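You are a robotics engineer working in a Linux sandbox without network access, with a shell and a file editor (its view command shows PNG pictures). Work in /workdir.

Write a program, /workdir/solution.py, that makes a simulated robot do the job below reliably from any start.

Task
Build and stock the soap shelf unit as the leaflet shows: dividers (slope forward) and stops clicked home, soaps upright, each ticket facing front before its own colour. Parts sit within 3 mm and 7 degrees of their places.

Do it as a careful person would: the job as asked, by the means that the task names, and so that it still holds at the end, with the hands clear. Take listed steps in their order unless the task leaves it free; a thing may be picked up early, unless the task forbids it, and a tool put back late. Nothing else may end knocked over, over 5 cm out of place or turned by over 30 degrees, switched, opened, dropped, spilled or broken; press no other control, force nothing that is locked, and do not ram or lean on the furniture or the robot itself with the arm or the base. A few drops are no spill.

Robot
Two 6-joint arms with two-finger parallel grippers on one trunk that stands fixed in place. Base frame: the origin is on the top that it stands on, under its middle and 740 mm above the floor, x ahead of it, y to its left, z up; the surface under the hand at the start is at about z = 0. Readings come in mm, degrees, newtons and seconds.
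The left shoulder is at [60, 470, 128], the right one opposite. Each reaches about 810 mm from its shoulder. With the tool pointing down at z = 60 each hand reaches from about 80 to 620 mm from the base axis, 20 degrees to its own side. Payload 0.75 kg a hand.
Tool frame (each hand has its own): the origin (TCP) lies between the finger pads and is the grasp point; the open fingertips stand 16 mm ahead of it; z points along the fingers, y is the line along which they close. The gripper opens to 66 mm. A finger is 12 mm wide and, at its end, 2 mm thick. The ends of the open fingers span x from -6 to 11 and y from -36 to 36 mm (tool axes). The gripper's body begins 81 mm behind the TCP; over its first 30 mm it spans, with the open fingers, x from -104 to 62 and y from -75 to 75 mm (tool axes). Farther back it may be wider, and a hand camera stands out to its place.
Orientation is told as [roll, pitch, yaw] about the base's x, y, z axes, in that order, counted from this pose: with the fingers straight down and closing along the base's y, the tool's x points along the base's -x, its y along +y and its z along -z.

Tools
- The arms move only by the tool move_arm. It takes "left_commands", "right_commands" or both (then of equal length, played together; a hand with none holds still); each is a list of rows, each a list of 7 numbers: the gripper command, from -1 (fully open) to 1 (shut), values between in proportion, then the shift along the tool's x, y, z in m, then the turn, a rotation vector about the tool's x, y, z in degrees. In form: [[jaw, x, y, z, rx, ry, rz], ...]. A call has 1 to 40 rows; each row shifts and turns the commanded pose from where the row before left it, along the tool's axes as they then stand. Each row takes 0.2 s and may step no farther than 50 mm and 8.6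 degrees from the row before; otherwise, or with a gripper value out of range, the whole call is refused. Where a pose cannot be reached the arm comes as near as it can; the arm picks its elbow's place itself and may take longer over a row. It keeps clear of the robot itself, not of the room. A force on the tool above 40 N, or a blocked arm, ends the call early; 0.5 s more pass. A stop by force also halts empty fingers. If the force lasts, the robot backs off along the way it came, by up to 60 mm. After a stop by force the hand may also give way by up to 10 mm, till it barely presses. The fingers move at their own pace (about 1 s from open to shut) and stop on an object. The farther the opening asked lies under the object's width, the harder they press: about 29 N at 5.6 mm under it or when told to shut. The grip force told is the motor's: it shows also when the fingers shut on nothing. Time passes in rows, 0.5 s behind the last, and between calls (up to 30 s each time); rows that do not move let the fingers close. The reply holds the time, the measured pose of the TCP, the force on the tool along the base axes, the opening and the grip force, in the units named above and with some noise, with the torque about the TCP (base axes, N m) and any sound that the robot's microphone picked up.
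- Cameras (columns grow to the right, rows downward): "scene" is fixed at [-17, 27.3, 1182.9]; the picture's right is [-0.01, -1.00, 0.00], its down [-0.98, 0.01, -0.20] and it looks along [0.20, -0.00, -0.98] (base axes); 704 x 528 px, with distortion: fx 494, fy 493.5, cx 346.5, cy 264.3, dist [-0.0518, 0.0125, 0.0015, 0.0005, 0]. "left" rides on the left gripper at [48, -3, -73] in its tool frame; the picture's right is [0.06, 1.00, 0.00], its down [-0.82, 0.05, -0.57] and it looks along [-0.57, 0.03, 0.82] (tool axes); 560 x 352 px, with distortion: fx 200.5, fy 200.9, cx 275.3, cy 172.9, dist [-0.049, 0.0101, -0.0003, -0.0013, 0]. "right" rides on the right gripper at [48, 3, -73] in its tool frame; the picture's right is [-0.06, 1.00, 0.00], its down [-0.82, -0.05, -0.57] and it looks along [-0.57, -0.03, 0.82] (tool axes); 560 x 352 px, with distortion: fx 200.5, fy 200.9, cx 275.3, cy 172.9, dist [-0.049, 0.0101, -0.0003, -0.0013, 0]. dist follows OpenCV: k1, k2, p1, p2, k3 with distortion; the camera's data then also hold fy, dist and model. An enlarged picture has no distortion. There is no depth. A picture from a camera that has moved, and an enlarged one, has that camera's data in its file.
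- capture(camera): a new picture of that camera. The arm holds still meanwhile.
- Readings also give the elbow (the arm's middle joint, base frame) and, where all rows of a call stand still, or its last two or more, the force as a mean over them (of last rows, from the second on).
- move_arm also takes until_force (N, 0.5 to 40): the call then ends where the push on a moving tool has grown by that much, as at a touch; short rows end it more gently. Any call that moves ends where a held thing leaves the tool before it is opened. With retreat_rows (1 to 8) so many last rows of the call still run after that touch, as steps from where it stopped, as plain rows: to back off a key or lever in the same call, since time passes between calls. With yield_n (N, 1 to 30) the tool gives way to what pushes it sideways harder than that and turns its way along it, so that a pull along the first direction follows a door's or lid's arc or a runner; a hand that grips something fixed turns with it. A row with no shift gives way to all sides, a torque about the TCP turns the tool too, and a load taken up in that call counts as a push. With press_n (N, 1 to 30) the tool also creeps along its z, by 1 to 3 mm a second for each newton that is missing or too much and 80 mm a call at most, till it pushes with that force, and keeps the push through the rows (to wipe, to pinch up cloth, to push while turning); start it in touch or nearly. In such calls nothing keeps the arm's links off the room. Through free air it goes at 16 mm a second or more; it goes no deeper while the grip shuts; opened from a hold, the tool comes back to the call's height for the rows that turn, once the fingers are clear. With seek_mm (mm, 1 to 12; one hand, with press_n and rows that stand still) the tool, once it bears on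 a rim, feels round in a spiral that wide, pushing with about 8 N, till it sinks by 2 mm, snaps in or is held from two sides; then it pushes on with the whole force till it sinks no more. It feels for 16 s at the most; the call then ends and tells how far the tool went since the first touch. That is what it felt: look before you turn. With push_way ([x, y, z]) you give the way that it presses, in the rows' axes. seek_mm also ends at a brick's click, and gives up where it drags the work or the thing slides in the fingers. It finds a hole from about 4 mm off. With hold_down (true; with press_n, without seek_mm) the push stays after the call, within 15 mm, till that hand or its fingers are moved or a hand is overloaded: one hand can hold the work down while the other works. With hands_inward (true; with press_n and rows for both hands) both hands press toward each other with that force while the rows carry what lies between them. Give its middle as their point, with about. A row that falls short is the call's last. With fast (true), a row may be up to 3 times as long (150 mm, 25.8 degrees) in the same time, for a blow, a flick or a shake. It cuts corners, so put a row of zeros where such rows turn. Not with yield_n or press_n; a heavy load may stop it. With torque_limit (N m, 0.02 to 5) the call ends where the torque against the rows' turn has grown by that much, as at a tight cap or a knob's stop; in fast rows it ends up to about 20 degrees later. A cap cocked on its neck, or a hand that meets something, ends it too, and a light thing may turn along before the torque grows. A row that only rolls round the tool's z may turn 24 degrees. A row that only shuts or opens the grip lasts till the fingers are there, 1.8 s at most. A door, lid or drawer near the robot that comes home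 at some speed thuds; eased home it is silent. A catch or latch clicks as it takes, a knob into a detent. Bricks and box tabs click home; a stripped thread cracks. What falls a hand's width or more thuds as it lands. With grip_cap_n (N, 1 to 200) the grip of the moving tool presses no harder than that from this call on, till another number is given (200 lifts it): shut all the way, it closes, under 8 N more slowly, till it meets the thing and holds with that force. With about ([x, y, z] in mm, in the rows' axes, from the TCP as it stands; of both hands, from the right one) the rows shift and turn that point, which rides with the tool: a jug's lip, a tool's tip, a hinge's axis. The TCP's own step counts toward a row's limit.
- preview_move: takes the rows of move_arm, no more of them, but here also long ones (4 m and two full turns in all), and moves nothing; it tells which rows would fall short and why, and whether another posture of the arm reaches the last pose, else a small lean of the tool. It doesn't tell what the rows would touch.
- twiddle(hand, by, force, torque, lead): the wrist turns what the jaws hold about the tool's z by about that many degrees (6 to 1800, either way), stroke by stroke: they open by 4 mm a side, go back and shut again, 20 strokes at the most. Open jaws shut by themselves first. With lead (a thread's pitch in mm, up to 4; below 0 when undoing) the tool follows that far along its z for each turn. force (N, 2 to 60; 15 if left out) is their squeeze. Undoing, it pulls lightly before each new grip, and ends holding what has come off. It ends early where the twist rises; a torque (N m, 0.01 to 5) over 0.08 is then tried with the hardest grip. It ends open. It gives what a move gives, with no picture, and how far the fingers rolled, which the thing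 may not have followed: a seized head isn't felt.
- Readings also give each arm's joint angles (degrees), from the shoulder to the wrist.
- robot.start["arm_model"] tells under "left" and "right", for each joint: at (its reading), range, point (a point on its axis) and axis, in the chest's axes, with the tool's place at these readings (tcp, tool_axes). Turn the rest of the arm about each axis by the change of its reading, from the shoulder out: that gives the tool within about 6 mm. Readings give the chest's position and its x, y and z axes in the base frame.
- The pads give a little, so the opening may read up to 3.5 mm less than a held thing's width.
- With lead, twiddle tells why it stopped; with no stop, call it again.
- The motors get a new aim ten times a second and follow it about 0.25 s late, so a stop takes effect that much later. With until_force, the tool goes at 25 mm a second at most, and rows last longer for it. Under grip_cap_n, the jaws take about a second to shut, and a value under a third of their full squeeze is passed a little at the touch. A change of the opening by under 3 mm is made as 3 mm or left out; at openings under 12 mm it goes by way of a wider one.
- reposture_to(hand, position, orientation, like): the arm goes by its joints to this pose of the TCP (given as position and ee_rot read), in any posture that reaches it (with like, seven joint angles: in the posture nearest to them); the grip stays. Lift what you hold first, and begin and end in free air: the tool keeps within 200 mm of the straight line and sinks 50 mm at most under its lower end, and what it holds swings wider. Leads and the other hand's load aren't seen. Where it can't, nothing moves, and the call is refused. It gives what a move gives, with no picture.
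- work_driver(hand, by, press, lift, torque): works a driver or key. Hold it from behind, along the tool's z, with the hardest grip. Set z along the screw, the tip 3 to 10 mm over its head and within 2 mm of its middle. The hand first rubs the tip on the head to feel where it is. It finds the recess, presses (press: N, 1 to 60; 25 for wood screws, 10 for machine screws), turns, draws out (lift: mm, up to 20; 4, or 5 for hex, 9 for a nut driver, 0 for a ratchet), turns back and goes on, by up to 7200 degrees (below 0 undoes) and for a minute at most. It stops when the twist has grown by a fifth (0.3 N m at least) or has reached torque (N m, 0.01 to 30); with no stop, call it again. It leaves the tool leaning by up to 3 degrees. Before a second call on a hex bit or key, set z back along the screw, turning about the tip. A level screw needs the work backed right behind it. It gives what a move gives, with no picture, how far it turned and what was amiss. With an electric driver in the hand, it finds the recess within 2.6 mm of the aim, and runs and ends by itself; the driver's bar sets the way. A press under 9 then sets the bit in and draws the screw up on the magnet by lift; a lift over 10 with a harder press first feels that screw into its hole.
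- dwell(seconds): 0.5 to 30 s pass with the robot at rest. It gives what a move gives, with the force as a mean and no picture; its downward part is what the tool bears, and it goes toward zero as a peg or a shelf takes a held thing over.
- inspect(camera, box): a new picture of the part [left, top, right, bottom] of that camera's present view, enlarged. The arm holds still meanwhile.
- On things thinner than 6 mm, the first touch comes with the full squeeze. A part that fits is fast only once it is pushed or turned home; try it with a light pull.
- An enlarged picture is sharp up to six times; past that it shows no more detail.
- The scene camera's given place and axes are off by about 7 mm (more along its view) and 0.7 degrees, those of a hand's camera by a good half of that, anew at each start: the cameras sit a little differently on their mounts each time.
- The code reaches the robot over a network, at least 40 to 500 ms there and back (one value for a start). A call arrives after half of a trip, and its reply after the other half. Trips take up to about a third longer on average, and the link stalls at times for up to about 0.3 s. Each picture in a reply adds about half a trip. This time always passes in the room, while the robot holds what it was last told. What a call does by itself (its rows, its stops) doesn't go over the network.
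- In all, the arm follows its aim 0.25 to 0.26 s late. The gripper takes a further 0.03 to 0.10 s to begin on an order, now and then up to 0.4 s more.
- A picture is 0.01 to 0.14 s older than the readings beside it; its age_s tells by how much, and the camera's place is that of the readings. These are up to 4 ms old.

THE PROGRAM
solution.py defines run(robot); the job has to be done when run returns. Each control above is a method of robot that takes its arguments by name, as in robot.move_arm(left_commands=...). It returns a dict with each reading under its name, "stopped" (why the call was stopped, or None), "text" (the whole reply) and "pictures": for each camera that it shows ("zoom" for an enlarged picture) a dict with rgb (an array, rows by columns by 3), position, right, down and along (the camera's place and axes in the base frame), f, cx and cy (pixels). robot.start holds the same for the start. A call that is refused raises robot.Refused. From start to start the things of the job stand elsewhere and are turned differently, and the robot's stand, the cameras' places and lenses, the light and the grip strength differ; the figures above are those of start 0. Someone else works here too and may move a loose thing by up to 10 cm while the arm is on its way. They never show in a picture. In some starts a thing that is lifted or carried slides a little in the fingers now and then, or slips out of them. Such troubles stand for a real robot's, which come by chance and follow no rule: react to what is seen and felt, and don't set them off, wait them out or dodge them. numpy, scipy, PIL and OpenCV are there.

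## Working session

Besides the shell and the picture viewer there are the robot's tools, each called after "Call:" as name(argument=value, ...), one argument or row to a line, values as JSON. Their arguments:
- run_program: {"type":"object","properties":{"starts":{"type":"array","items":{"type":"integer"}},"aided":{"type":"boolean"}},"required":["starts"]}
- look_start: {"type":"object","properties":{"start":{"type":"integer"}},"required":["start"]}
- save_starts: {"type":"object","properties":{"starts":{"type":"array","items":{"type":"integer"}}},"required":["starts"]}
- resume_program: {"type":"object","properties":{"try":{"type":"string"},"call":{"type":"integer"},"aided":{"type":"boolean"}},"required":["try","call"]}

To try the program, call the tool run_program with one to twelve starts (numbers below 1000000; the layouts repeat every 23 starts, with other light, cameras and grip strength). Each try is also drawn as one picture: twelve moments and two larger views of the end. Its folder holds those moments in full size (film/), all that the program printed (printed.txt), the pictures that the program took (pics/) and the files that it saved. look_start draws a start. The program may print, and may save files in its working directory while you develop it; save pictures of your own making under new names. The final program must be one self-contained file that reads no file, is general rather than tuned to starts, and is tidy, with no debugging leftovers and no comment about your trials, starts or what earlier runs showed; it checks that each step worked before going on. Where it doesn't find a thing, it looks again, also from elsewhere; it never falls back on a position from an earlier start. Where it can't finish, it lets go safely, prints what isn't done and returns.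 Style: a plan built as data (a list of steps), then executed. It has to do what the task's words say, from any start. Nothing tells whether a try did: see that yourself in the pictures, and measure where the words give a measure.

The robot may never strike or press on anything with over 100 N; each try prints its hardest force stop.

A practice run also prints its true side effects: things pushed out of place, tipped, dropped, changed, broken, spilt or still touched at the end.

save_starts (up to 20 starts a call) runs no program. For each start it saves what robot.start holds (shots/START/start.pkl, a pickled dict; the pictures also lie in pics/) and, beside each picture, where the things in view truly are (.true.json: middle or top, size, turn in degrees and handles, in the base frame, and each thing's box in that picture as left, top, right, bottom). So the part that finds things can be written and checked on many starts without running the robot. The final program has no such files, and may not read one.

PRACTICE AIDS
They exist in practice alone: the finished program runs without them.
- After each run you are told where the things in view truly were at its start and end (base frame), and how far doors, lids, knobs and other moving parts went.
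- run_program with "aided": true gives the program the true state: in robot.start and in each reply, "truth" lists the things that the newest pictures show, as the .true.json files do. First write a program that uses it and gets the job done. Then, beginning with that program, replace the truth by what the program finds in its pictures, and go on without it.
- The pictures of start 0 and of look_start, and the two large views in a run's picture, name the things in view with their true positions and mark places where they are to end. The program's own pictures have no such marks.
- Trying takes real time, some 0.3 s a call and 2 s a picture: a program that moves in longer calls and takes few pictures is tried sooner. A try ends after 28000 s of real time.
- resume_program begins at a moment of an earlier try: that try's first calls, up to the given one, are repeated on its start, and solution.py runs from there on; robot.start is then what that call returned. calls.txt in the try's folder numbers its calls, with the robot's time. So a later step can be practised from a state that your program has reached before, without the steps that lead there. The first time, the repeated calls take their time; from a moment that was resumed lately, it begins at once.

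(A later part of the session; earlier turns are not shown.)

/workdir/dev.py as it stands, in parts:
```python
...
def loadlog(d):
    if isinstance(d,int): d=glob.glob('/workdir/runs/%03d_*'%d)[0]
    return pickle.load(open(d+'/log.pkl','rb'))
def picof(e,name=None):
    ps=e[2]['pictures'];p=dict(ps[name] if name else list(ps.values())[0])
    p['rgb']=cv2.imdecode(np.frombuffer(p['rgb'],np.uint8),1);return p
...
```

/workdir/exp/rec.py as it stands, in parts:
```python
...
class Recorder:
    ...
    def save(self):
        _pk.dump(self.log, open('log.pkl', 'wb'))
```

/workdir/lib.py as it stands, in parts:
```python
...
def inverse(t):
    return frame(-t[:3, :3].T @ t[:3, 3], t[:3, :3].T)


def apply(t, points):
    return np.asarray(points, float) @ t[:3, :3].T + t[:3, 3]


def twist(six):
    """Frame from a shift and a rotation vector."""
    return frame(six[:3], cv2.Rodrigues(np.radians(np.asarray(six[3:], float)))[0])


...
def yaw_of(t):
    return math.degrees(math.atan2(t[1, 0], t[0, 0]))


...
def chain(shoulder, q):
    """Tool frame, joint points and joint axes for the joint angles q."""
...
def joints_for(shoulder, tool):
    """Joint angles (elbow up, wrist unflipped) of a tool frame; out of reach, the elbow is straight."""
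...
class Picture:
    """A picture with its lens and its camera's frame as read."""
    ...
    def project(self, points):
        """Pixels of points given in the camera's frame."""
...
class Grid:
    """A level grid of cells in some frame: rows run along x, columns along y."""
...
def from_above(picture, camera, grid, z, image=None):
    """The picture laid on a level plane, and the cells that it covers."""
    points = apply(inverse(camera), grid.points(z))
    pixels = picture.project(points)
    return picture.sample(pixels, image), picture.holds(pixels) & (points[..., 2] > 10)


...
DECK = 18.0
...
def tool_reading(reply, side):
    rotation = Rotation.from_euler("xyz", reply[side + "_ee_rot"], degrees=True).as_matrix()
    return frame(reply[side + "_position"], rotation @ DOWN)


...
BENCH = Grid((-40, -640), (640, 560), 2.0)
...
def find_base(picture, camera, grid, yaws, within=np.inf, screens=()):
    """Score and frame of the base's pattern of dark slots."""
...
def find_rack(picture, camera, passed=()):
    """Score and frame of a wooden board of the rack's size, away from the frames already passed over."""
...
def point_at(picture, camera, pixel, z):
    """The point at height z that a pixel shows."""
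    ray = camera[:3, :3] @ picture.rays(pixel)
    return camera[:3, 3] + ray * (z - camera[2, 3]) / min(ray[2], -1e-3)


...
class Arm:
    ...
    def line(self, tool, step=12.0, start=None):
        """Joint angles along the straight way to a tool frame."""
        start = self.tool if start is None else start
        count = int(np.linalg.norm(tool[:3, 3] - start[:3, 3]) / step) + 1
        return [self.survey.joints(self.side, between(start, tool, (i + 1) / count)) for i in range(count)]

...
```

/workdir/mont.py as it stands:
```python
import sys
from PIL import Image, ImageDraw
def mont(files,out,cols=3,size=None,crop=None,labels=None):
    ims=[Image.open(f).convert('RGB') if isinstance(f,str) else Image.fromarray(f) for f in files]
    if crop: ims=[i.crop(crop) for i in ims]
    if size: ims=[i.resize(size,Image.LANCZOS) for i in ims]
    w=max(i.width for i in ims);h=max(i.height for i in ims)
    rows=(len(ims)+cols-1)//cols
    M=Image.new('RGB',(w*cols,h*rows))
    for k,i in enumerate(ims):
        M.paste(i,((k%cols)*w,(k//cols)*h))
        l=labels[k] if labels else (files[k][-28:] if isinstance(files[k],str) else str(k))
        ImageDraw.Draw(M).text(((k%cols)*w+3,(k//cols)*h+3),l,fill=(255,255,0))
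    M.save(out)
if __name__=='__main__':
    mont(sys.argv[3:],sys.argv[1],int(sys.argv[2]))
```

View /workdir/m1.png

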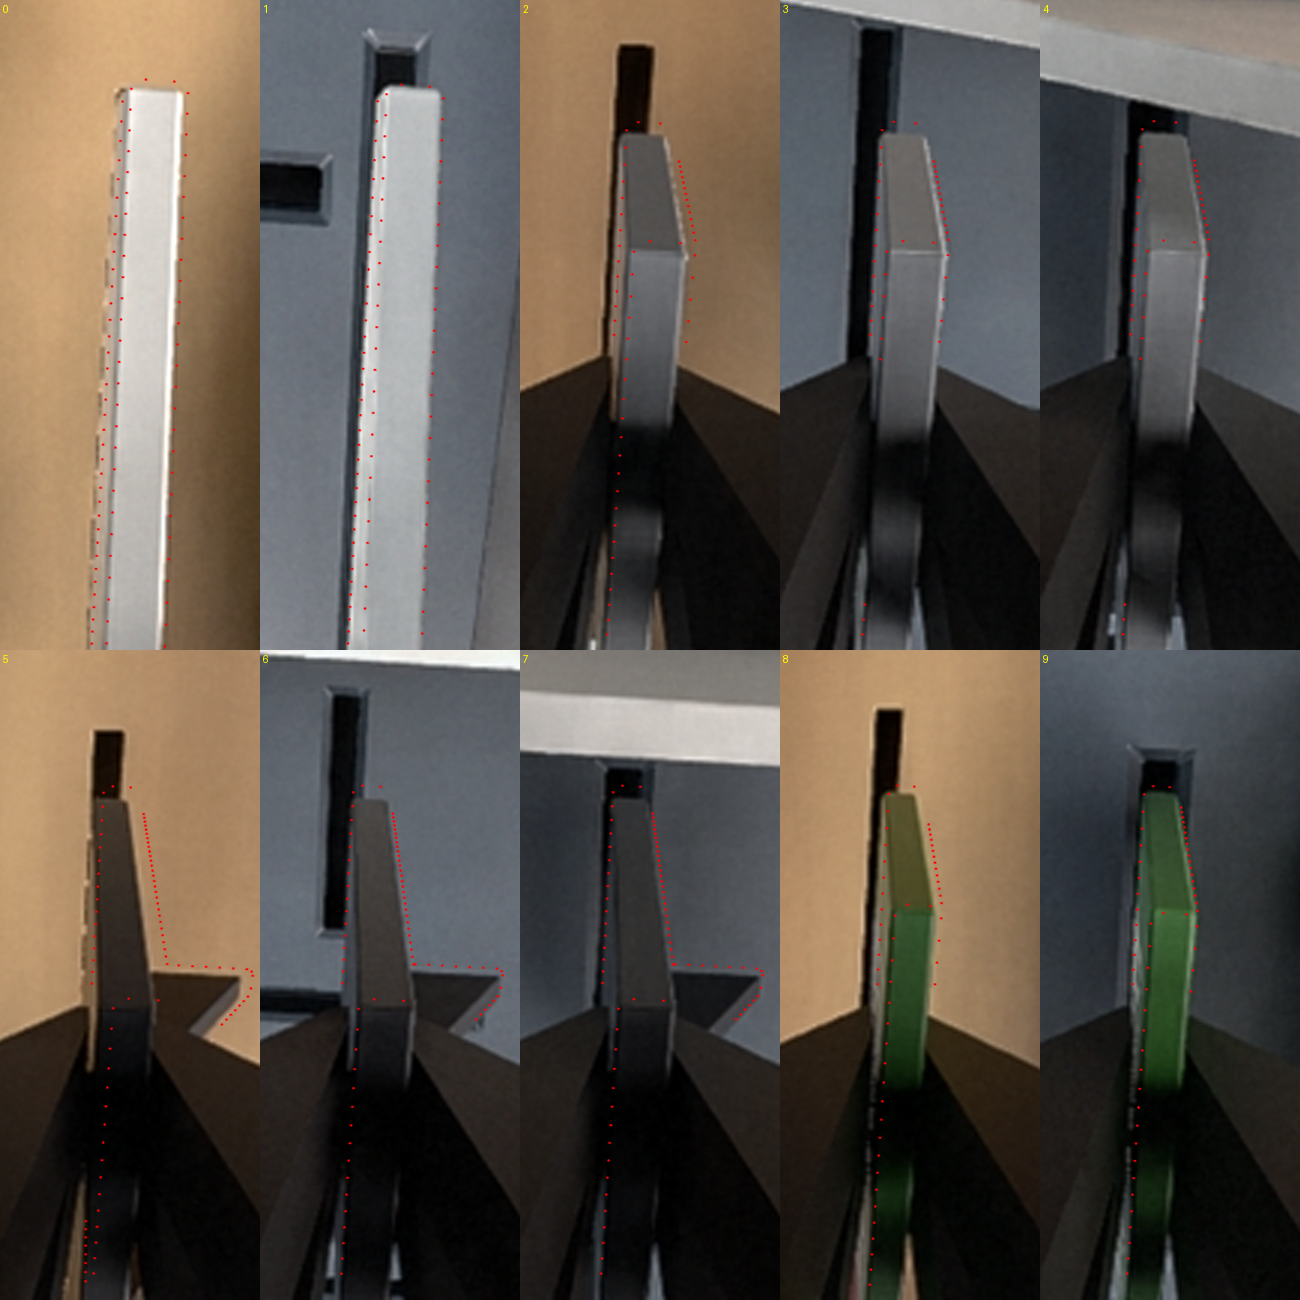

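```bash
cd /workdir; cat > /tmp/l1.py <<'E'
import sys,time; sys.path.insert(0,'/workdir')
from dev import *; from lib import *
s=pickle.load(open('shots/0/start.pkl','rb'));p=Picture(s['pictures']['scene'])
a,b=[point_at(p,p.pose,np.array(u,float),0) for u in((330,155),(497,166))];print(a,b,np.linalg.norm(a-b))
for z in(180,220,240,260,280):
    c,d=[point_at(p,p.pose,np.array(u,float),z) for u in((331,39),(531,50))];print(z,c,d,np.linalg.norm(c-d))
ims=[]
for n in range(20):
    s=pickle.load(open(f'shots/{n}/start.pkl','rb'));p=Picture(s['pictures']['scene'])
    B=find_base(p,p.pose,BENCH,[0])[1];R=find_rack(p,p.pose)[1]
    G=Grid((140,-330),(300,330),2);im,ok=from_above(p,inverse(B)@p.pose,G,0,p.rgb)
    im=im[::-1,::-1].astype(float);im=np.clip(im*110/np.median(im),0,255).astype(np.uint8).copy()
    for x in(180,220,260): im[(300-x)//2,::6]=(255,0,0)
    for y in(-200,0,200): im[::6,(330-y)//2]=(255,0,0)
    ims.append(im)
mont(ims,'m1.png',4)
L=loadlog(6);E=[e for e in L if e[0]=='capture' and e[3] and e[3][0]=='rack']
s=pickle.load(open('shots/4/start.pkl','rb'))
mont([picof(E[0])['rgb'],picof(E[6])['rgb'],s['pictures']['left']['rgb'],pickle.load(open('shots/0/start.pkl','rb'))['pictures']['left']['rgb']],'m2.png',2)
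E
python3 /tmp/l1.py
```

```text
[504.64  63.38   0.  ] [ 470.71 -363.89    0.  ] 428.61899786700076
180 [713.65  54.43 180.  ] [ 682.84 -406.93  180.  ] 462.38602810515647
220 [684.51  53.35 220.  ] [ 654.93 -389.61  220.  ] 443.9440686633316
240 [669.94  52.81 240.  ] [ 640.97 -380.95  240.  ] 434.7230889424191
260 [655.37  52.27 260.  ] [ 627.02 -372.29  260.  ] 425.5021092215066
280 [640.8   51.73 280.  ] [ 613.06 -363.63  280.  ] 416.2811295005941
```

View /workdir/m1.png

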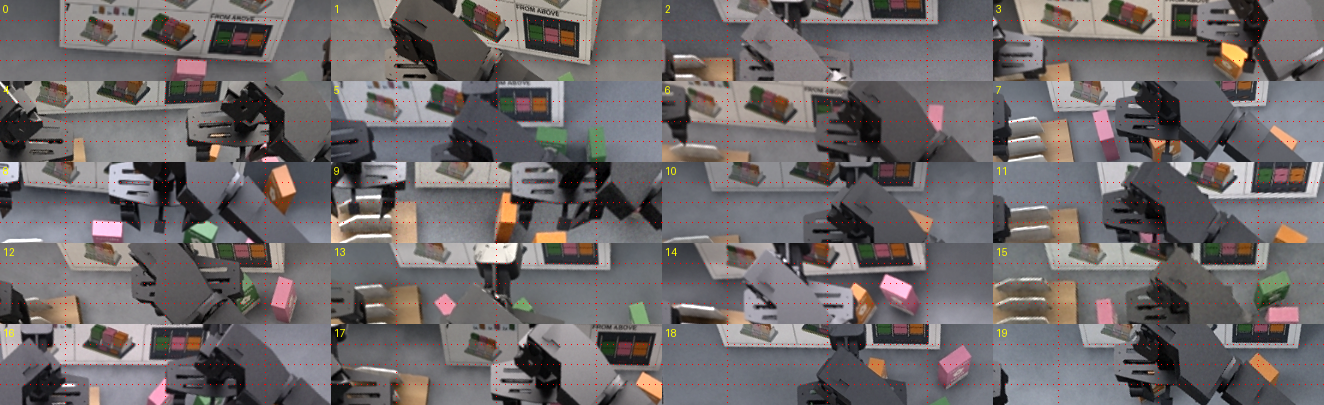

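View /workdir/m2.png

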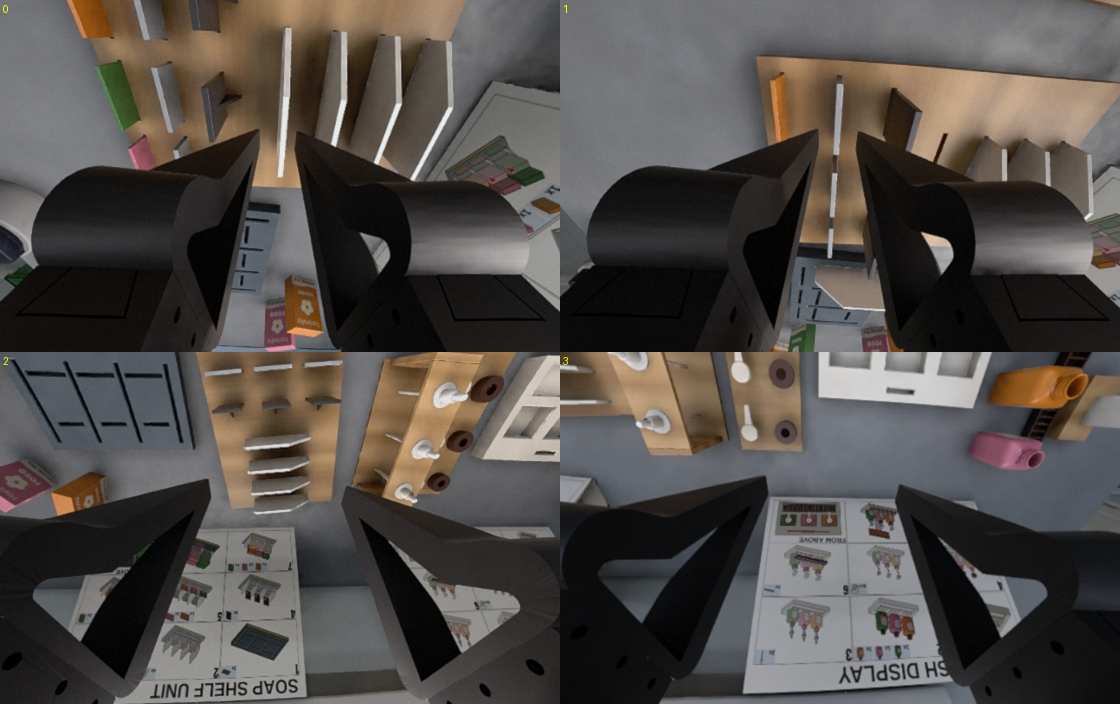

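```bash
cd /workdir; cat > /tmp/l2.py <<'E'
import sys,time; sys.path.insert(0,'/workdir')
from dev import *; from lib import *
ims=[]
for n in(0,1,6,8,12,14):
    s=pickle.load(open(f'shots/{n}/start.pkl','rb'));p=Picture(s['pictures']['scene']);R=find_rack(p,p.pose)[1]
    c=p.project(apply(inverse(p.pose)@R,(110,190,60)));x,y=(c-(90,80)).astype(int);x=max(x,0);y=max(y,0)
    im=cv2.resize(p.rgb[y:y+160,x:x+180],None,fx=2.5,fy=2.5,interpolation=cv2.INTER_CUBIC);im=np.clip(im*1.2,0,255).astype(np.uint8)
    print(n,x,y,p.pose[:3,3],R[:2,3],yaw_of(R));ims.append(im)
mont(ims,'m1.png',3)
E
python3 /tmp/l2.py
```

```text
0 139 173 [ -17.    27.3 1182.9] [140. 100.] 4.0
1 181 55 [ -44.2 -255.3  988. ] [148. 268.] -10.0
6 171 33 [  -8.5 -188.7 1059. ] [180. 208.] -6.000000000000001
8 38 171 [ -75.5    0.1 1016.7] [152. 224.] 0.0
12 183 46 [  88.  -391.6 1002.9] [204. 172.] 10.0
14 207 3 [ -35.8 -511.5 1281.9] [204. 188.] -6.000000000000001
```

View /workdir/m1.png

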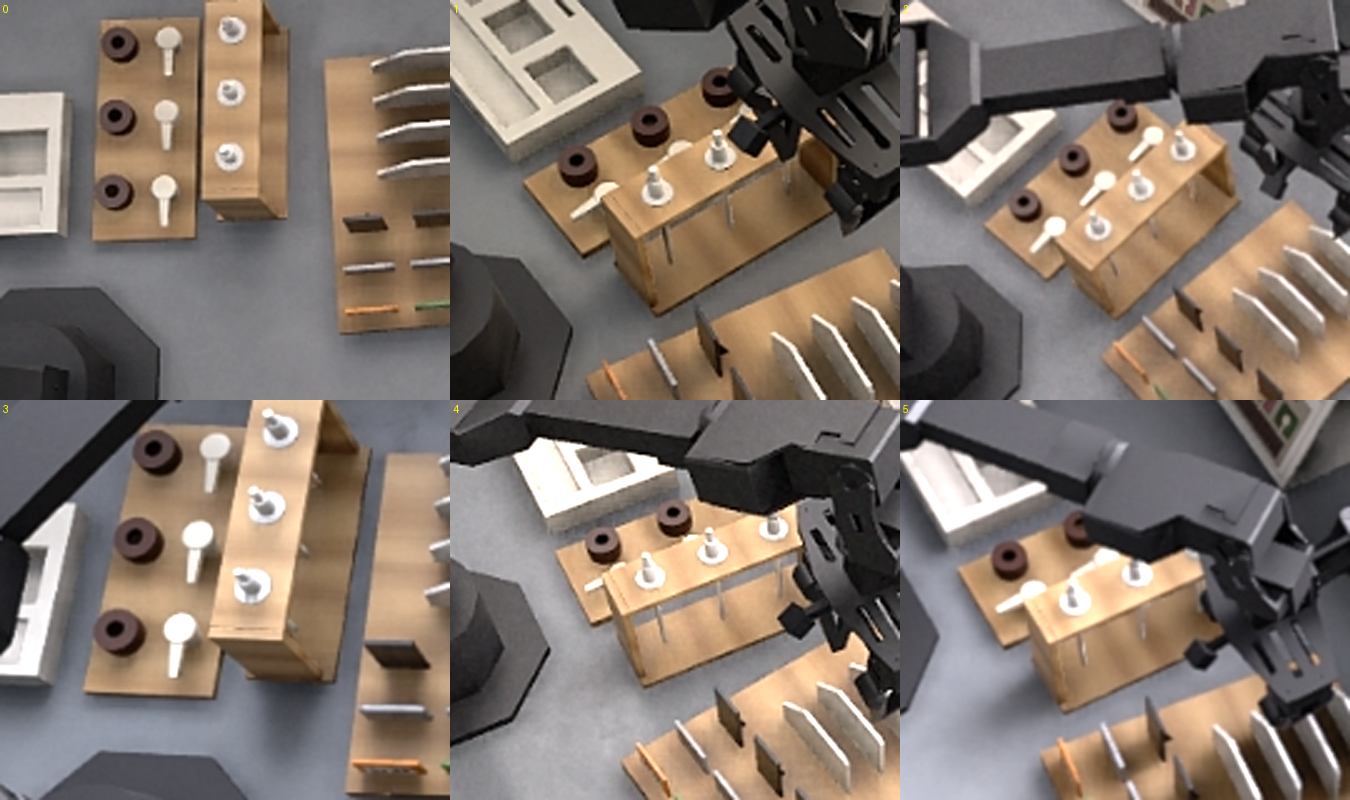

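```bash
cd /workdir; cat > /tmp/l3.py <<'E'
import sys,time; sys.path.insert(0,'/workdir')
from dev import *; from lib import *
for n,o,pts in((8,(38,171),dict(foot=(335,283),footfar=(371,48),leg=(320,280),top=(283,243),topl=(210,240),pump=(244,176),pumpb=(253,188))),(1,(181,55),dict(foot=(211,316),leg=(203,305),top=(186,240),topl=(153,200),pump=(203,170),pumpb=(207,192))),(6,(171,33),dict(foot=(217,318),footfar=(339,202),leg=(210,309),top=(185,272),topl=(157,243),pump=(194,215),pumpb=(198,228)))):
    s=pickle.load(open(f'shots/{n}/start.pkl','rb'));p=Picture(s['pictures']['scene']);P={k:np.array(o)+np.array(v)/2.5-.3 for k,v in pts.items()}
    f=lambda k,z:point_at(p,p.pose,P[k],z)
    leg=f('leg',6);h=min(range(50,200),key=lambda z:np.linalg.norm((f('top',z)-leg)[:2]));pb=f('pumpb',h);hp=min(range(50,250),key=lambda z:np.linalg.norm((f('pump',z)-pb)[:2]))
    print(n,'foot',f('foot',3),f('footfar',3) if 'footfar' in P else '','leg',leg,'h',h,f('top',h),f('topl',h),'pump',pb,hp)
E
python3 /tmp/l3.py
```

```text
8 foot [221.63 345.13   3.  ] [419.36 346.04   3.  ] leg [222.56 355.89   6.  ] h 92 [222.83 355.85  92.  ] [222.62 407.92  92.  ] pump [262.72 384.08  92.  ] 113
1 foot [232.87 386.39   3.  ]  leg [232.84 397.67   6.  ] h 94 [231.21 398.26  94.  ] [232.   447.13  94.  ] pump [270.2  427.77  94.  ] 120
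6 foot [219.34 329.61   3.  ] [407.   325.79   3.  ] leg [221.25 341.1    6.  ] h 93 [214.5  344.03  93.  ] [218.74 387.7   93.  ] pump [257.52 368.4   93.  ] 116
```

```bash
cd /workdir
cat > /tmp/k3.py <<'E'
import sys; sys.path.insert(0,'/workdir')
from dev import *; from lib import *
L=loadlog(6);sh=np.array([60,470,128.]);B=tool_reading(L[0][2],'left');R=[];q=joints_for(sh,B);u=q
for e in L:
    if e[0]=='move_arm' and 'left_commands' in e[1]:
        r=e[2]
        for row in e[1]['left_commands']: B=B@twist(np.r_[np.array(row[1:4])*1000,row[4:]])
        u1=joints_for(sh,B);T=tool_reading(r,'left');q1=joints_for(sh,T)
        if r['stopped']: B=T;u1=q1
        R.append((u,q,u1,q1,np.r_[r['left_ft_force'],r['left_ft_torque']],r['stopped'],r['left_gripper_width']));u,q=u1,q1
# stiffness
X=[];Y=[]
for (u,q,u1,q1,F,st,w),(_,_,_,_,F0,st0,_) in zip(R[1:],R):
    if F[2]>15 and F0[2]>12 and not st:
        T,P,A=chain(sh,q1);J=np.vstack([np.cross(A,(T[:3,3]-P)/1000).T,A.T]);X.append((u1-q1)-(u-q));Y.append(-J.T@(F-F0))
X=np.array(X);Y=np.array(Y);print('K',Y.sum(0)/X.sum(0),X.sum(0),Y.sum(0))
W=np.zeros((600,1200,3),np.uint8)+30
for j in range(6):
    ox,oy=200+400*(j%3),150+300*(j//3);s=70 if j in(1,) else 130
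    cv2.line(W,(ox-190,oy),(ox+190,oy),(90,90,90));cv2.line(W,(ox,oy-140),(ox,oy+140),(90,90,90))
    for k in(-1,-.5,.5,1): cv2.line(W,(int(ox+k*s),oy-4),(int(ox+k*s),oy+4),(200,200,200));cv2.line(W,(ox-4,int(oy+k*s)),(ox+4,int(oy+k*s)),(200,200,200))
    n=0
    for u,q,u1,q1,F,st,w in R[1:]:
        n+=bool(st)
        if st or F[2]>8.5 or n<1: continue
        dq=q1[j]-q[j];lead=u1[j]-q1[j]
        cv2.circle(W,(int(ox+np.clip(dq,-1.3,1.3)*130),int(oy-lead*s)),2,[(0,0,0),(255,80,80),(80,255,80),(120,120,255)][n],-1)
Image.fromarray(W).save('m1.png')
E
python3 /tmp/k3.py
```

```text
K [-1.83  3.36 -0.72  0.44  1.98  0.21] [-0.36  6.91  1.91  0.99 -6.08 -0.4 ] [  0.66  23.19  -1.38   0.43 -12.01  -0.08]
```

View /workdir/m1.png

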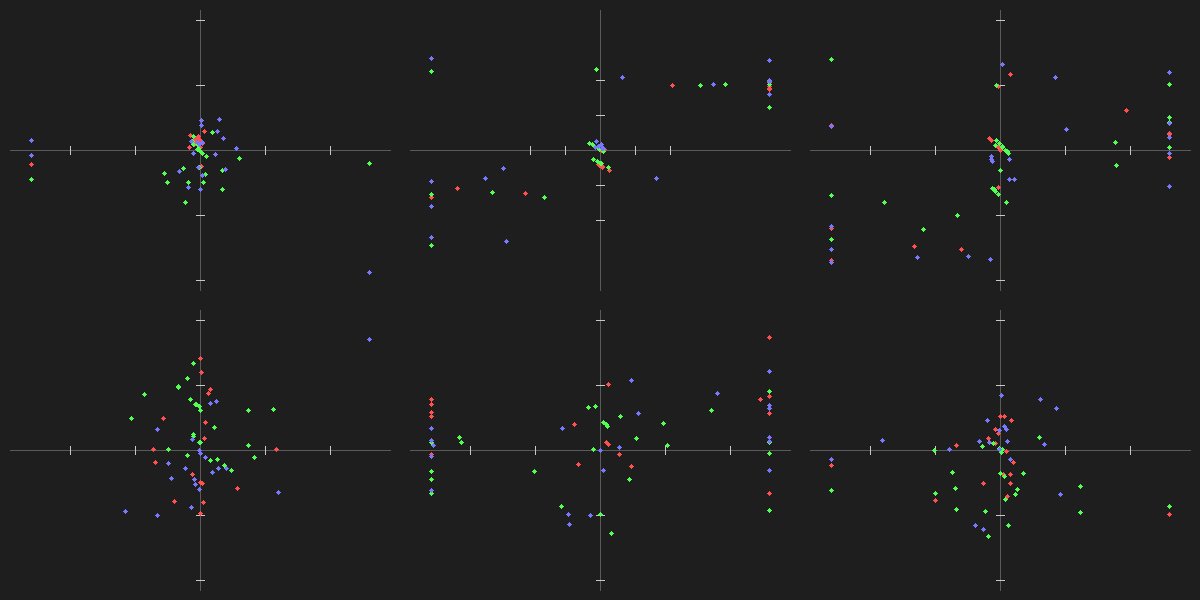

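```bash
cd /workdir && ls && wc -l src/*.py exp/*.py && cat src/a_geometry.py src/b_picture.py
```

```text
build.py
cal.pkl
coarse.pkl
dev.py
ed.py
exp
geofit.py
lib.py
m1.png
m2.png
mont.py
pics
runs
shots
solution.py
src
start0
  112 src/a_geometry.py
   91 src/b_picture.py
  163 src/c_models.py
  120 src/d_fitting.py
  130 src/e_survey.py
  110 src/f_finding.py
  132 src/g_arm.py
   91 src/h_room.py
   50 exp/basic.py
   45 exp/e2.py
   35 exp/e3.py
   64 exp/e4.py
   17 exp/rec.py
 1160 total
import itertools
import math
from dataclasses import dataclass

import cv2
import numpy as np
from scipy.optimize import least_squares
from scipy.spatial import ConvexHull
from scipy.spatial.transform import Rotation


# ---------------------------------------------------------------- geometry (mm, degrees)

def turn(axis, degrees):
    """Rotation matrix about the coordinate axis 0, 1 or 2."""
    c, s = math.cos(math.radians(degrees)), math.sin(math.radians(degrees))
    i, j = (axis + 1) % 3, (axis + 2) % 3
    m = np.eye(3)
    m[i, i], m[i, j], m[j, i], m[j, j] = c, -s, s, c
    return m


def frame(position=(0, 0, 0), rotation=None):
    t = np.eye(4)
    t[:3, 3] = position
    if rotation is not None:
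        t[:3, :3] = rotation
    return t


def flat(x, y, yaw=0.0, z=0.0):
    return frame((x, y, z), turn(2, yaw))


def inverse(t):
    return frame(-t[:3, :3].T @ t[:3, 3], t[:3, :3].T)


def apply(t, points):
    return np.asarray(points, float) @ t[:3, :3].T + t[:3, 3]


def twist(six):
    """Frame from a shift and a rotation vector."""
    return frame(six[:3], cv2.Rodrigues(np.radians(np.asarray(six[3:], float)))[0])


def untwist(t):
    return np.r_[t[:3, 3], Rotation.from_matrix(t[:3, :3]).as_rotvec(degrees=True)]


def shifted(t, offset):
    return frame(t[:3, 3] + offset, t[:3, :3])


def yaw_of(t):
    return math.degrees(math.atan2(t[1, 0], t[0, 0]))


def wrap(degrees, period=360.0):
    return (degrees + period / 2) % period - period / 2


def unit(v):
    return v / np.maximum(np.linalg.norm(v, axis=-1, keepdims=True), 1e-9)


def between(a, b, share):
    step = untwist(inverse(a) @ b)
    return a @ twist(step * share)


DOWN = np.diag([-1.0, 1.0, -1.0])


# ---------------------------------------------------------------- arm kinematics

UPPER_ARM = np.array([60.0, 0.0, 300.0])
FOREARM = 300.0
HAND = 200.0
JOINT_AXES = (2, 1, 1, 2, 1, 2)
JOINT_LOW = np.array([-172.0, -100.0, 4.0, -172.0, -102.0, -172.0])
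JOINT_HIGH = np.array([172.0, 68.0, 174.0, 172.0, 123.0, 172.0])


def chain(shoulder, q):
    """Tool frame, joint points and joint axes for the joint angles q."""
    links = (None, UPPER_ARM, (0, 0, FOREARM), None, (0, 0, HAND), None)
    rotation, point = np.eye(3), np.array(shoulder, float)
    points, axes = [], []
    for axis, angle, link in zip(JOINT_AXES, q, links):
        points.append(point)
        axes.append(rotation[:, axis])
        rotation = rotation @ turn(axis, angle)
        if link is not None:
            point = point + rotation @ link
    return frame(point, rotation), np.array(points), np.array(axes)


def joints_for(shoulder, tool):
    """Joint angles (elbow up, wrist unflipped) of a tool frame; out of reach, the elbow is straight."""
    wrist = tool[:3, 3] - HAND * tool[:3, 2] - shoulder
    upper, span = np.linalg.norm(UPPER_ARM), np.linalg.norm(wrist)
    bend = (span ** 2 - upper ** 2 - FOREARM ** 2) / (2 * upper * FOREARM)
    bend = math.acos(np.clip(bend, -1, 1))
    crook = math.atan2(UPPER_ARM[0], UPPER_ARM[2])
    lean = math.atan2(math.hypot(wrist[0], wrist[1]), wrist[2])
    lean -= math.atan2(FOREARM * math.sin(bend), upper + FOREARM * math.cos(bend))
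    q = np.degrees([math.atan2(wrist[1], wrist[0]), lean - crook, bend + crook])
    m = (turn(2, q[0]) @ turn(1, q[1] + q[2])).T @ tool[:3, :3]
    hand = (math.atan2(m[1, 2], m[0, 2]), math.acos(np.clip(m[2, 2], -1, 1)), math.atan2(m[2, 1], -m[2, 0]))
    return np.r_[q, np.degrees(hand)]
# ---------------------------------------------------------------- pictures

class Picture:
    """A picture with its lens and its camera's frame as read."""

    def __init__(self, data):
        self.rgb = np.ascontiguousarray(data["rgb"], dtype=np.uint8)
        axes = np.array([data["right"], data["down"], data["along"]], float).T
        self.pose = frame(data["position"], Rotation.from_matrix(axes).as_matrix())
        self.focal = np.array([data["f"], data.get("fy", data["f"])], float)
        self.centre = np.array([data["cx"], data["cy"]], float)
        self.lens = np.array(data.get("dist", np.zeros(5)), float)
        self.size = np.array(self.rgb.shape[1::-1])
        self.tones = tones_of(self.rgb)

    def project(self, points):
        """Pixels of points given in the camera's frame."""
        depth = np.maximum(points[..., 2], 1e-3)
        x, y = np.clip(points[..., 0] / depth, -3, 3), np.clip(points[..., 1] / depth, -3, 3)
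        k1, k2, p1, p2, k3 = self.lens
        r = x * x + y * y
        swell = 1 + r * (k1 + r * (k2 + r * k3))
        bent = (x * swell + 2 * p1 * x * y + p2 * (r + 2 * x * x), y * swell + 2 * p2 * x * y + p1 * (r + 2 * y * y))
        return np.stack(bent, -1) * self.focal + self.centre

    def rays(self, pixels):
        """Directions, in the camera's frame, of pixels."""
        pixels = np.asarray(pixels, float)
        rays = np.concatenate([(pixels - self.centre) / self.focal, np.ones(pixels.shape[:-1] + (1,))], -1)
        for _ in range(8 if self.lens.any() else 0):
            rays[..., :2] += (pixels - self.project(rays)) / self.focal
        return rays

    def holds(self, pixels, margin=2.0):
        return np.all((pixels >= margin) & (pixels <= self.size - 1 - margin), -1)

    def sample(self, pixels, image=None):
        """Values of an image (the tones by default) at pixels of any array shape."""
        image = self.tones if image is None else image
        spots = np.asarray(pixels, np.float32).reshape(-1, 2)
        padded = np.zeros((-(-len(spots) // 512) * 512 or 512, 2), np.float32)
        padded[:len(spots)] = spots
        found = cv2.remap(image, padded.reshape(-1, 512, 2), None, cv2.INTER_LINEAR, borderMode=cv2.BORDER_REPLICATE)
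        return found.reshape((-1,) + image.shape[2:])[:len(spots)].reshape(np.shape(pixels)[:-1] + image.shape[2:])


def tones_of(rgb):
    """Brightness and two colour channels: warm and green."""
    r, g, b = np.moveaxis(rgb.astype(np.float32) + 4, -1, 0)
    return np.dstack([(r + g + b) / 3, r - b, g - (r + b) / 2])


@dataclass
class Grid:
    """A level grid of cells in some frame: rows run along x, columns along y."""
    low: tuple
    high: tuple
    step: float

    def points(self, z):
        x, y = (np.arange(a, b + 1e-6, self.step) for a, b in zip(self.low, self.high))
        x, y = np.meshgrid(x, y, indexing="ij")
        return np.dstack([x, y, np.full_like(x, z)])

    def place(self, row, column):
        return self.low[0] + row * self.step, self.low[1] + column * self.step


def from_above(picture, camera, grid, z, image=None):
    """The picture laid on a level plane, and the cells that it covers."""
    points = apply(inverse(camera), grid.points(z))
    pixels = picture.project(points)
    return picture.sample(pixels, image), picture.holds(pixels) & (points[..., 2] > 10)


def best_match(image, grid, pattern, yaws, reach, within=np.inf):
    """Score and level frame at which a pattern (a function of x, y) agrees best with a laid-out image."""
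    half = int(reach / grid.step)
    offsets = np.arange(-half, half + 1) * grid.step
    x, y = np.meshgrid(offsets, offsets, indexing="ij")
    padded = cv2.copyMakeBorder(image.astype(np.float32), half, half, half, half, cv2.BORDER_CONSTANT, value=0)
    outside = np.linalg.norm(grid.points(0.0), axis=-1) > within
    best = (-np.inf, None)
    for yaw in yaws:
        c, s = math.cos(math.radians(yaw)), math.sin(math.radians(yaw))
        scores = cv2.matchTemplate(padded, pattern(c * x + s * y, c * y - s * x).astype(np.float32), cv2.TM_CCORR)
        scores[outside] = -np.inf
        row, column = np.unravel_index(np.argmax(scores), scores.shape)
        if scores[row, column] > best[0]:
            best = (float(scores[row, column]), flat(*grid.place(row, column), yaw))
    return best
```

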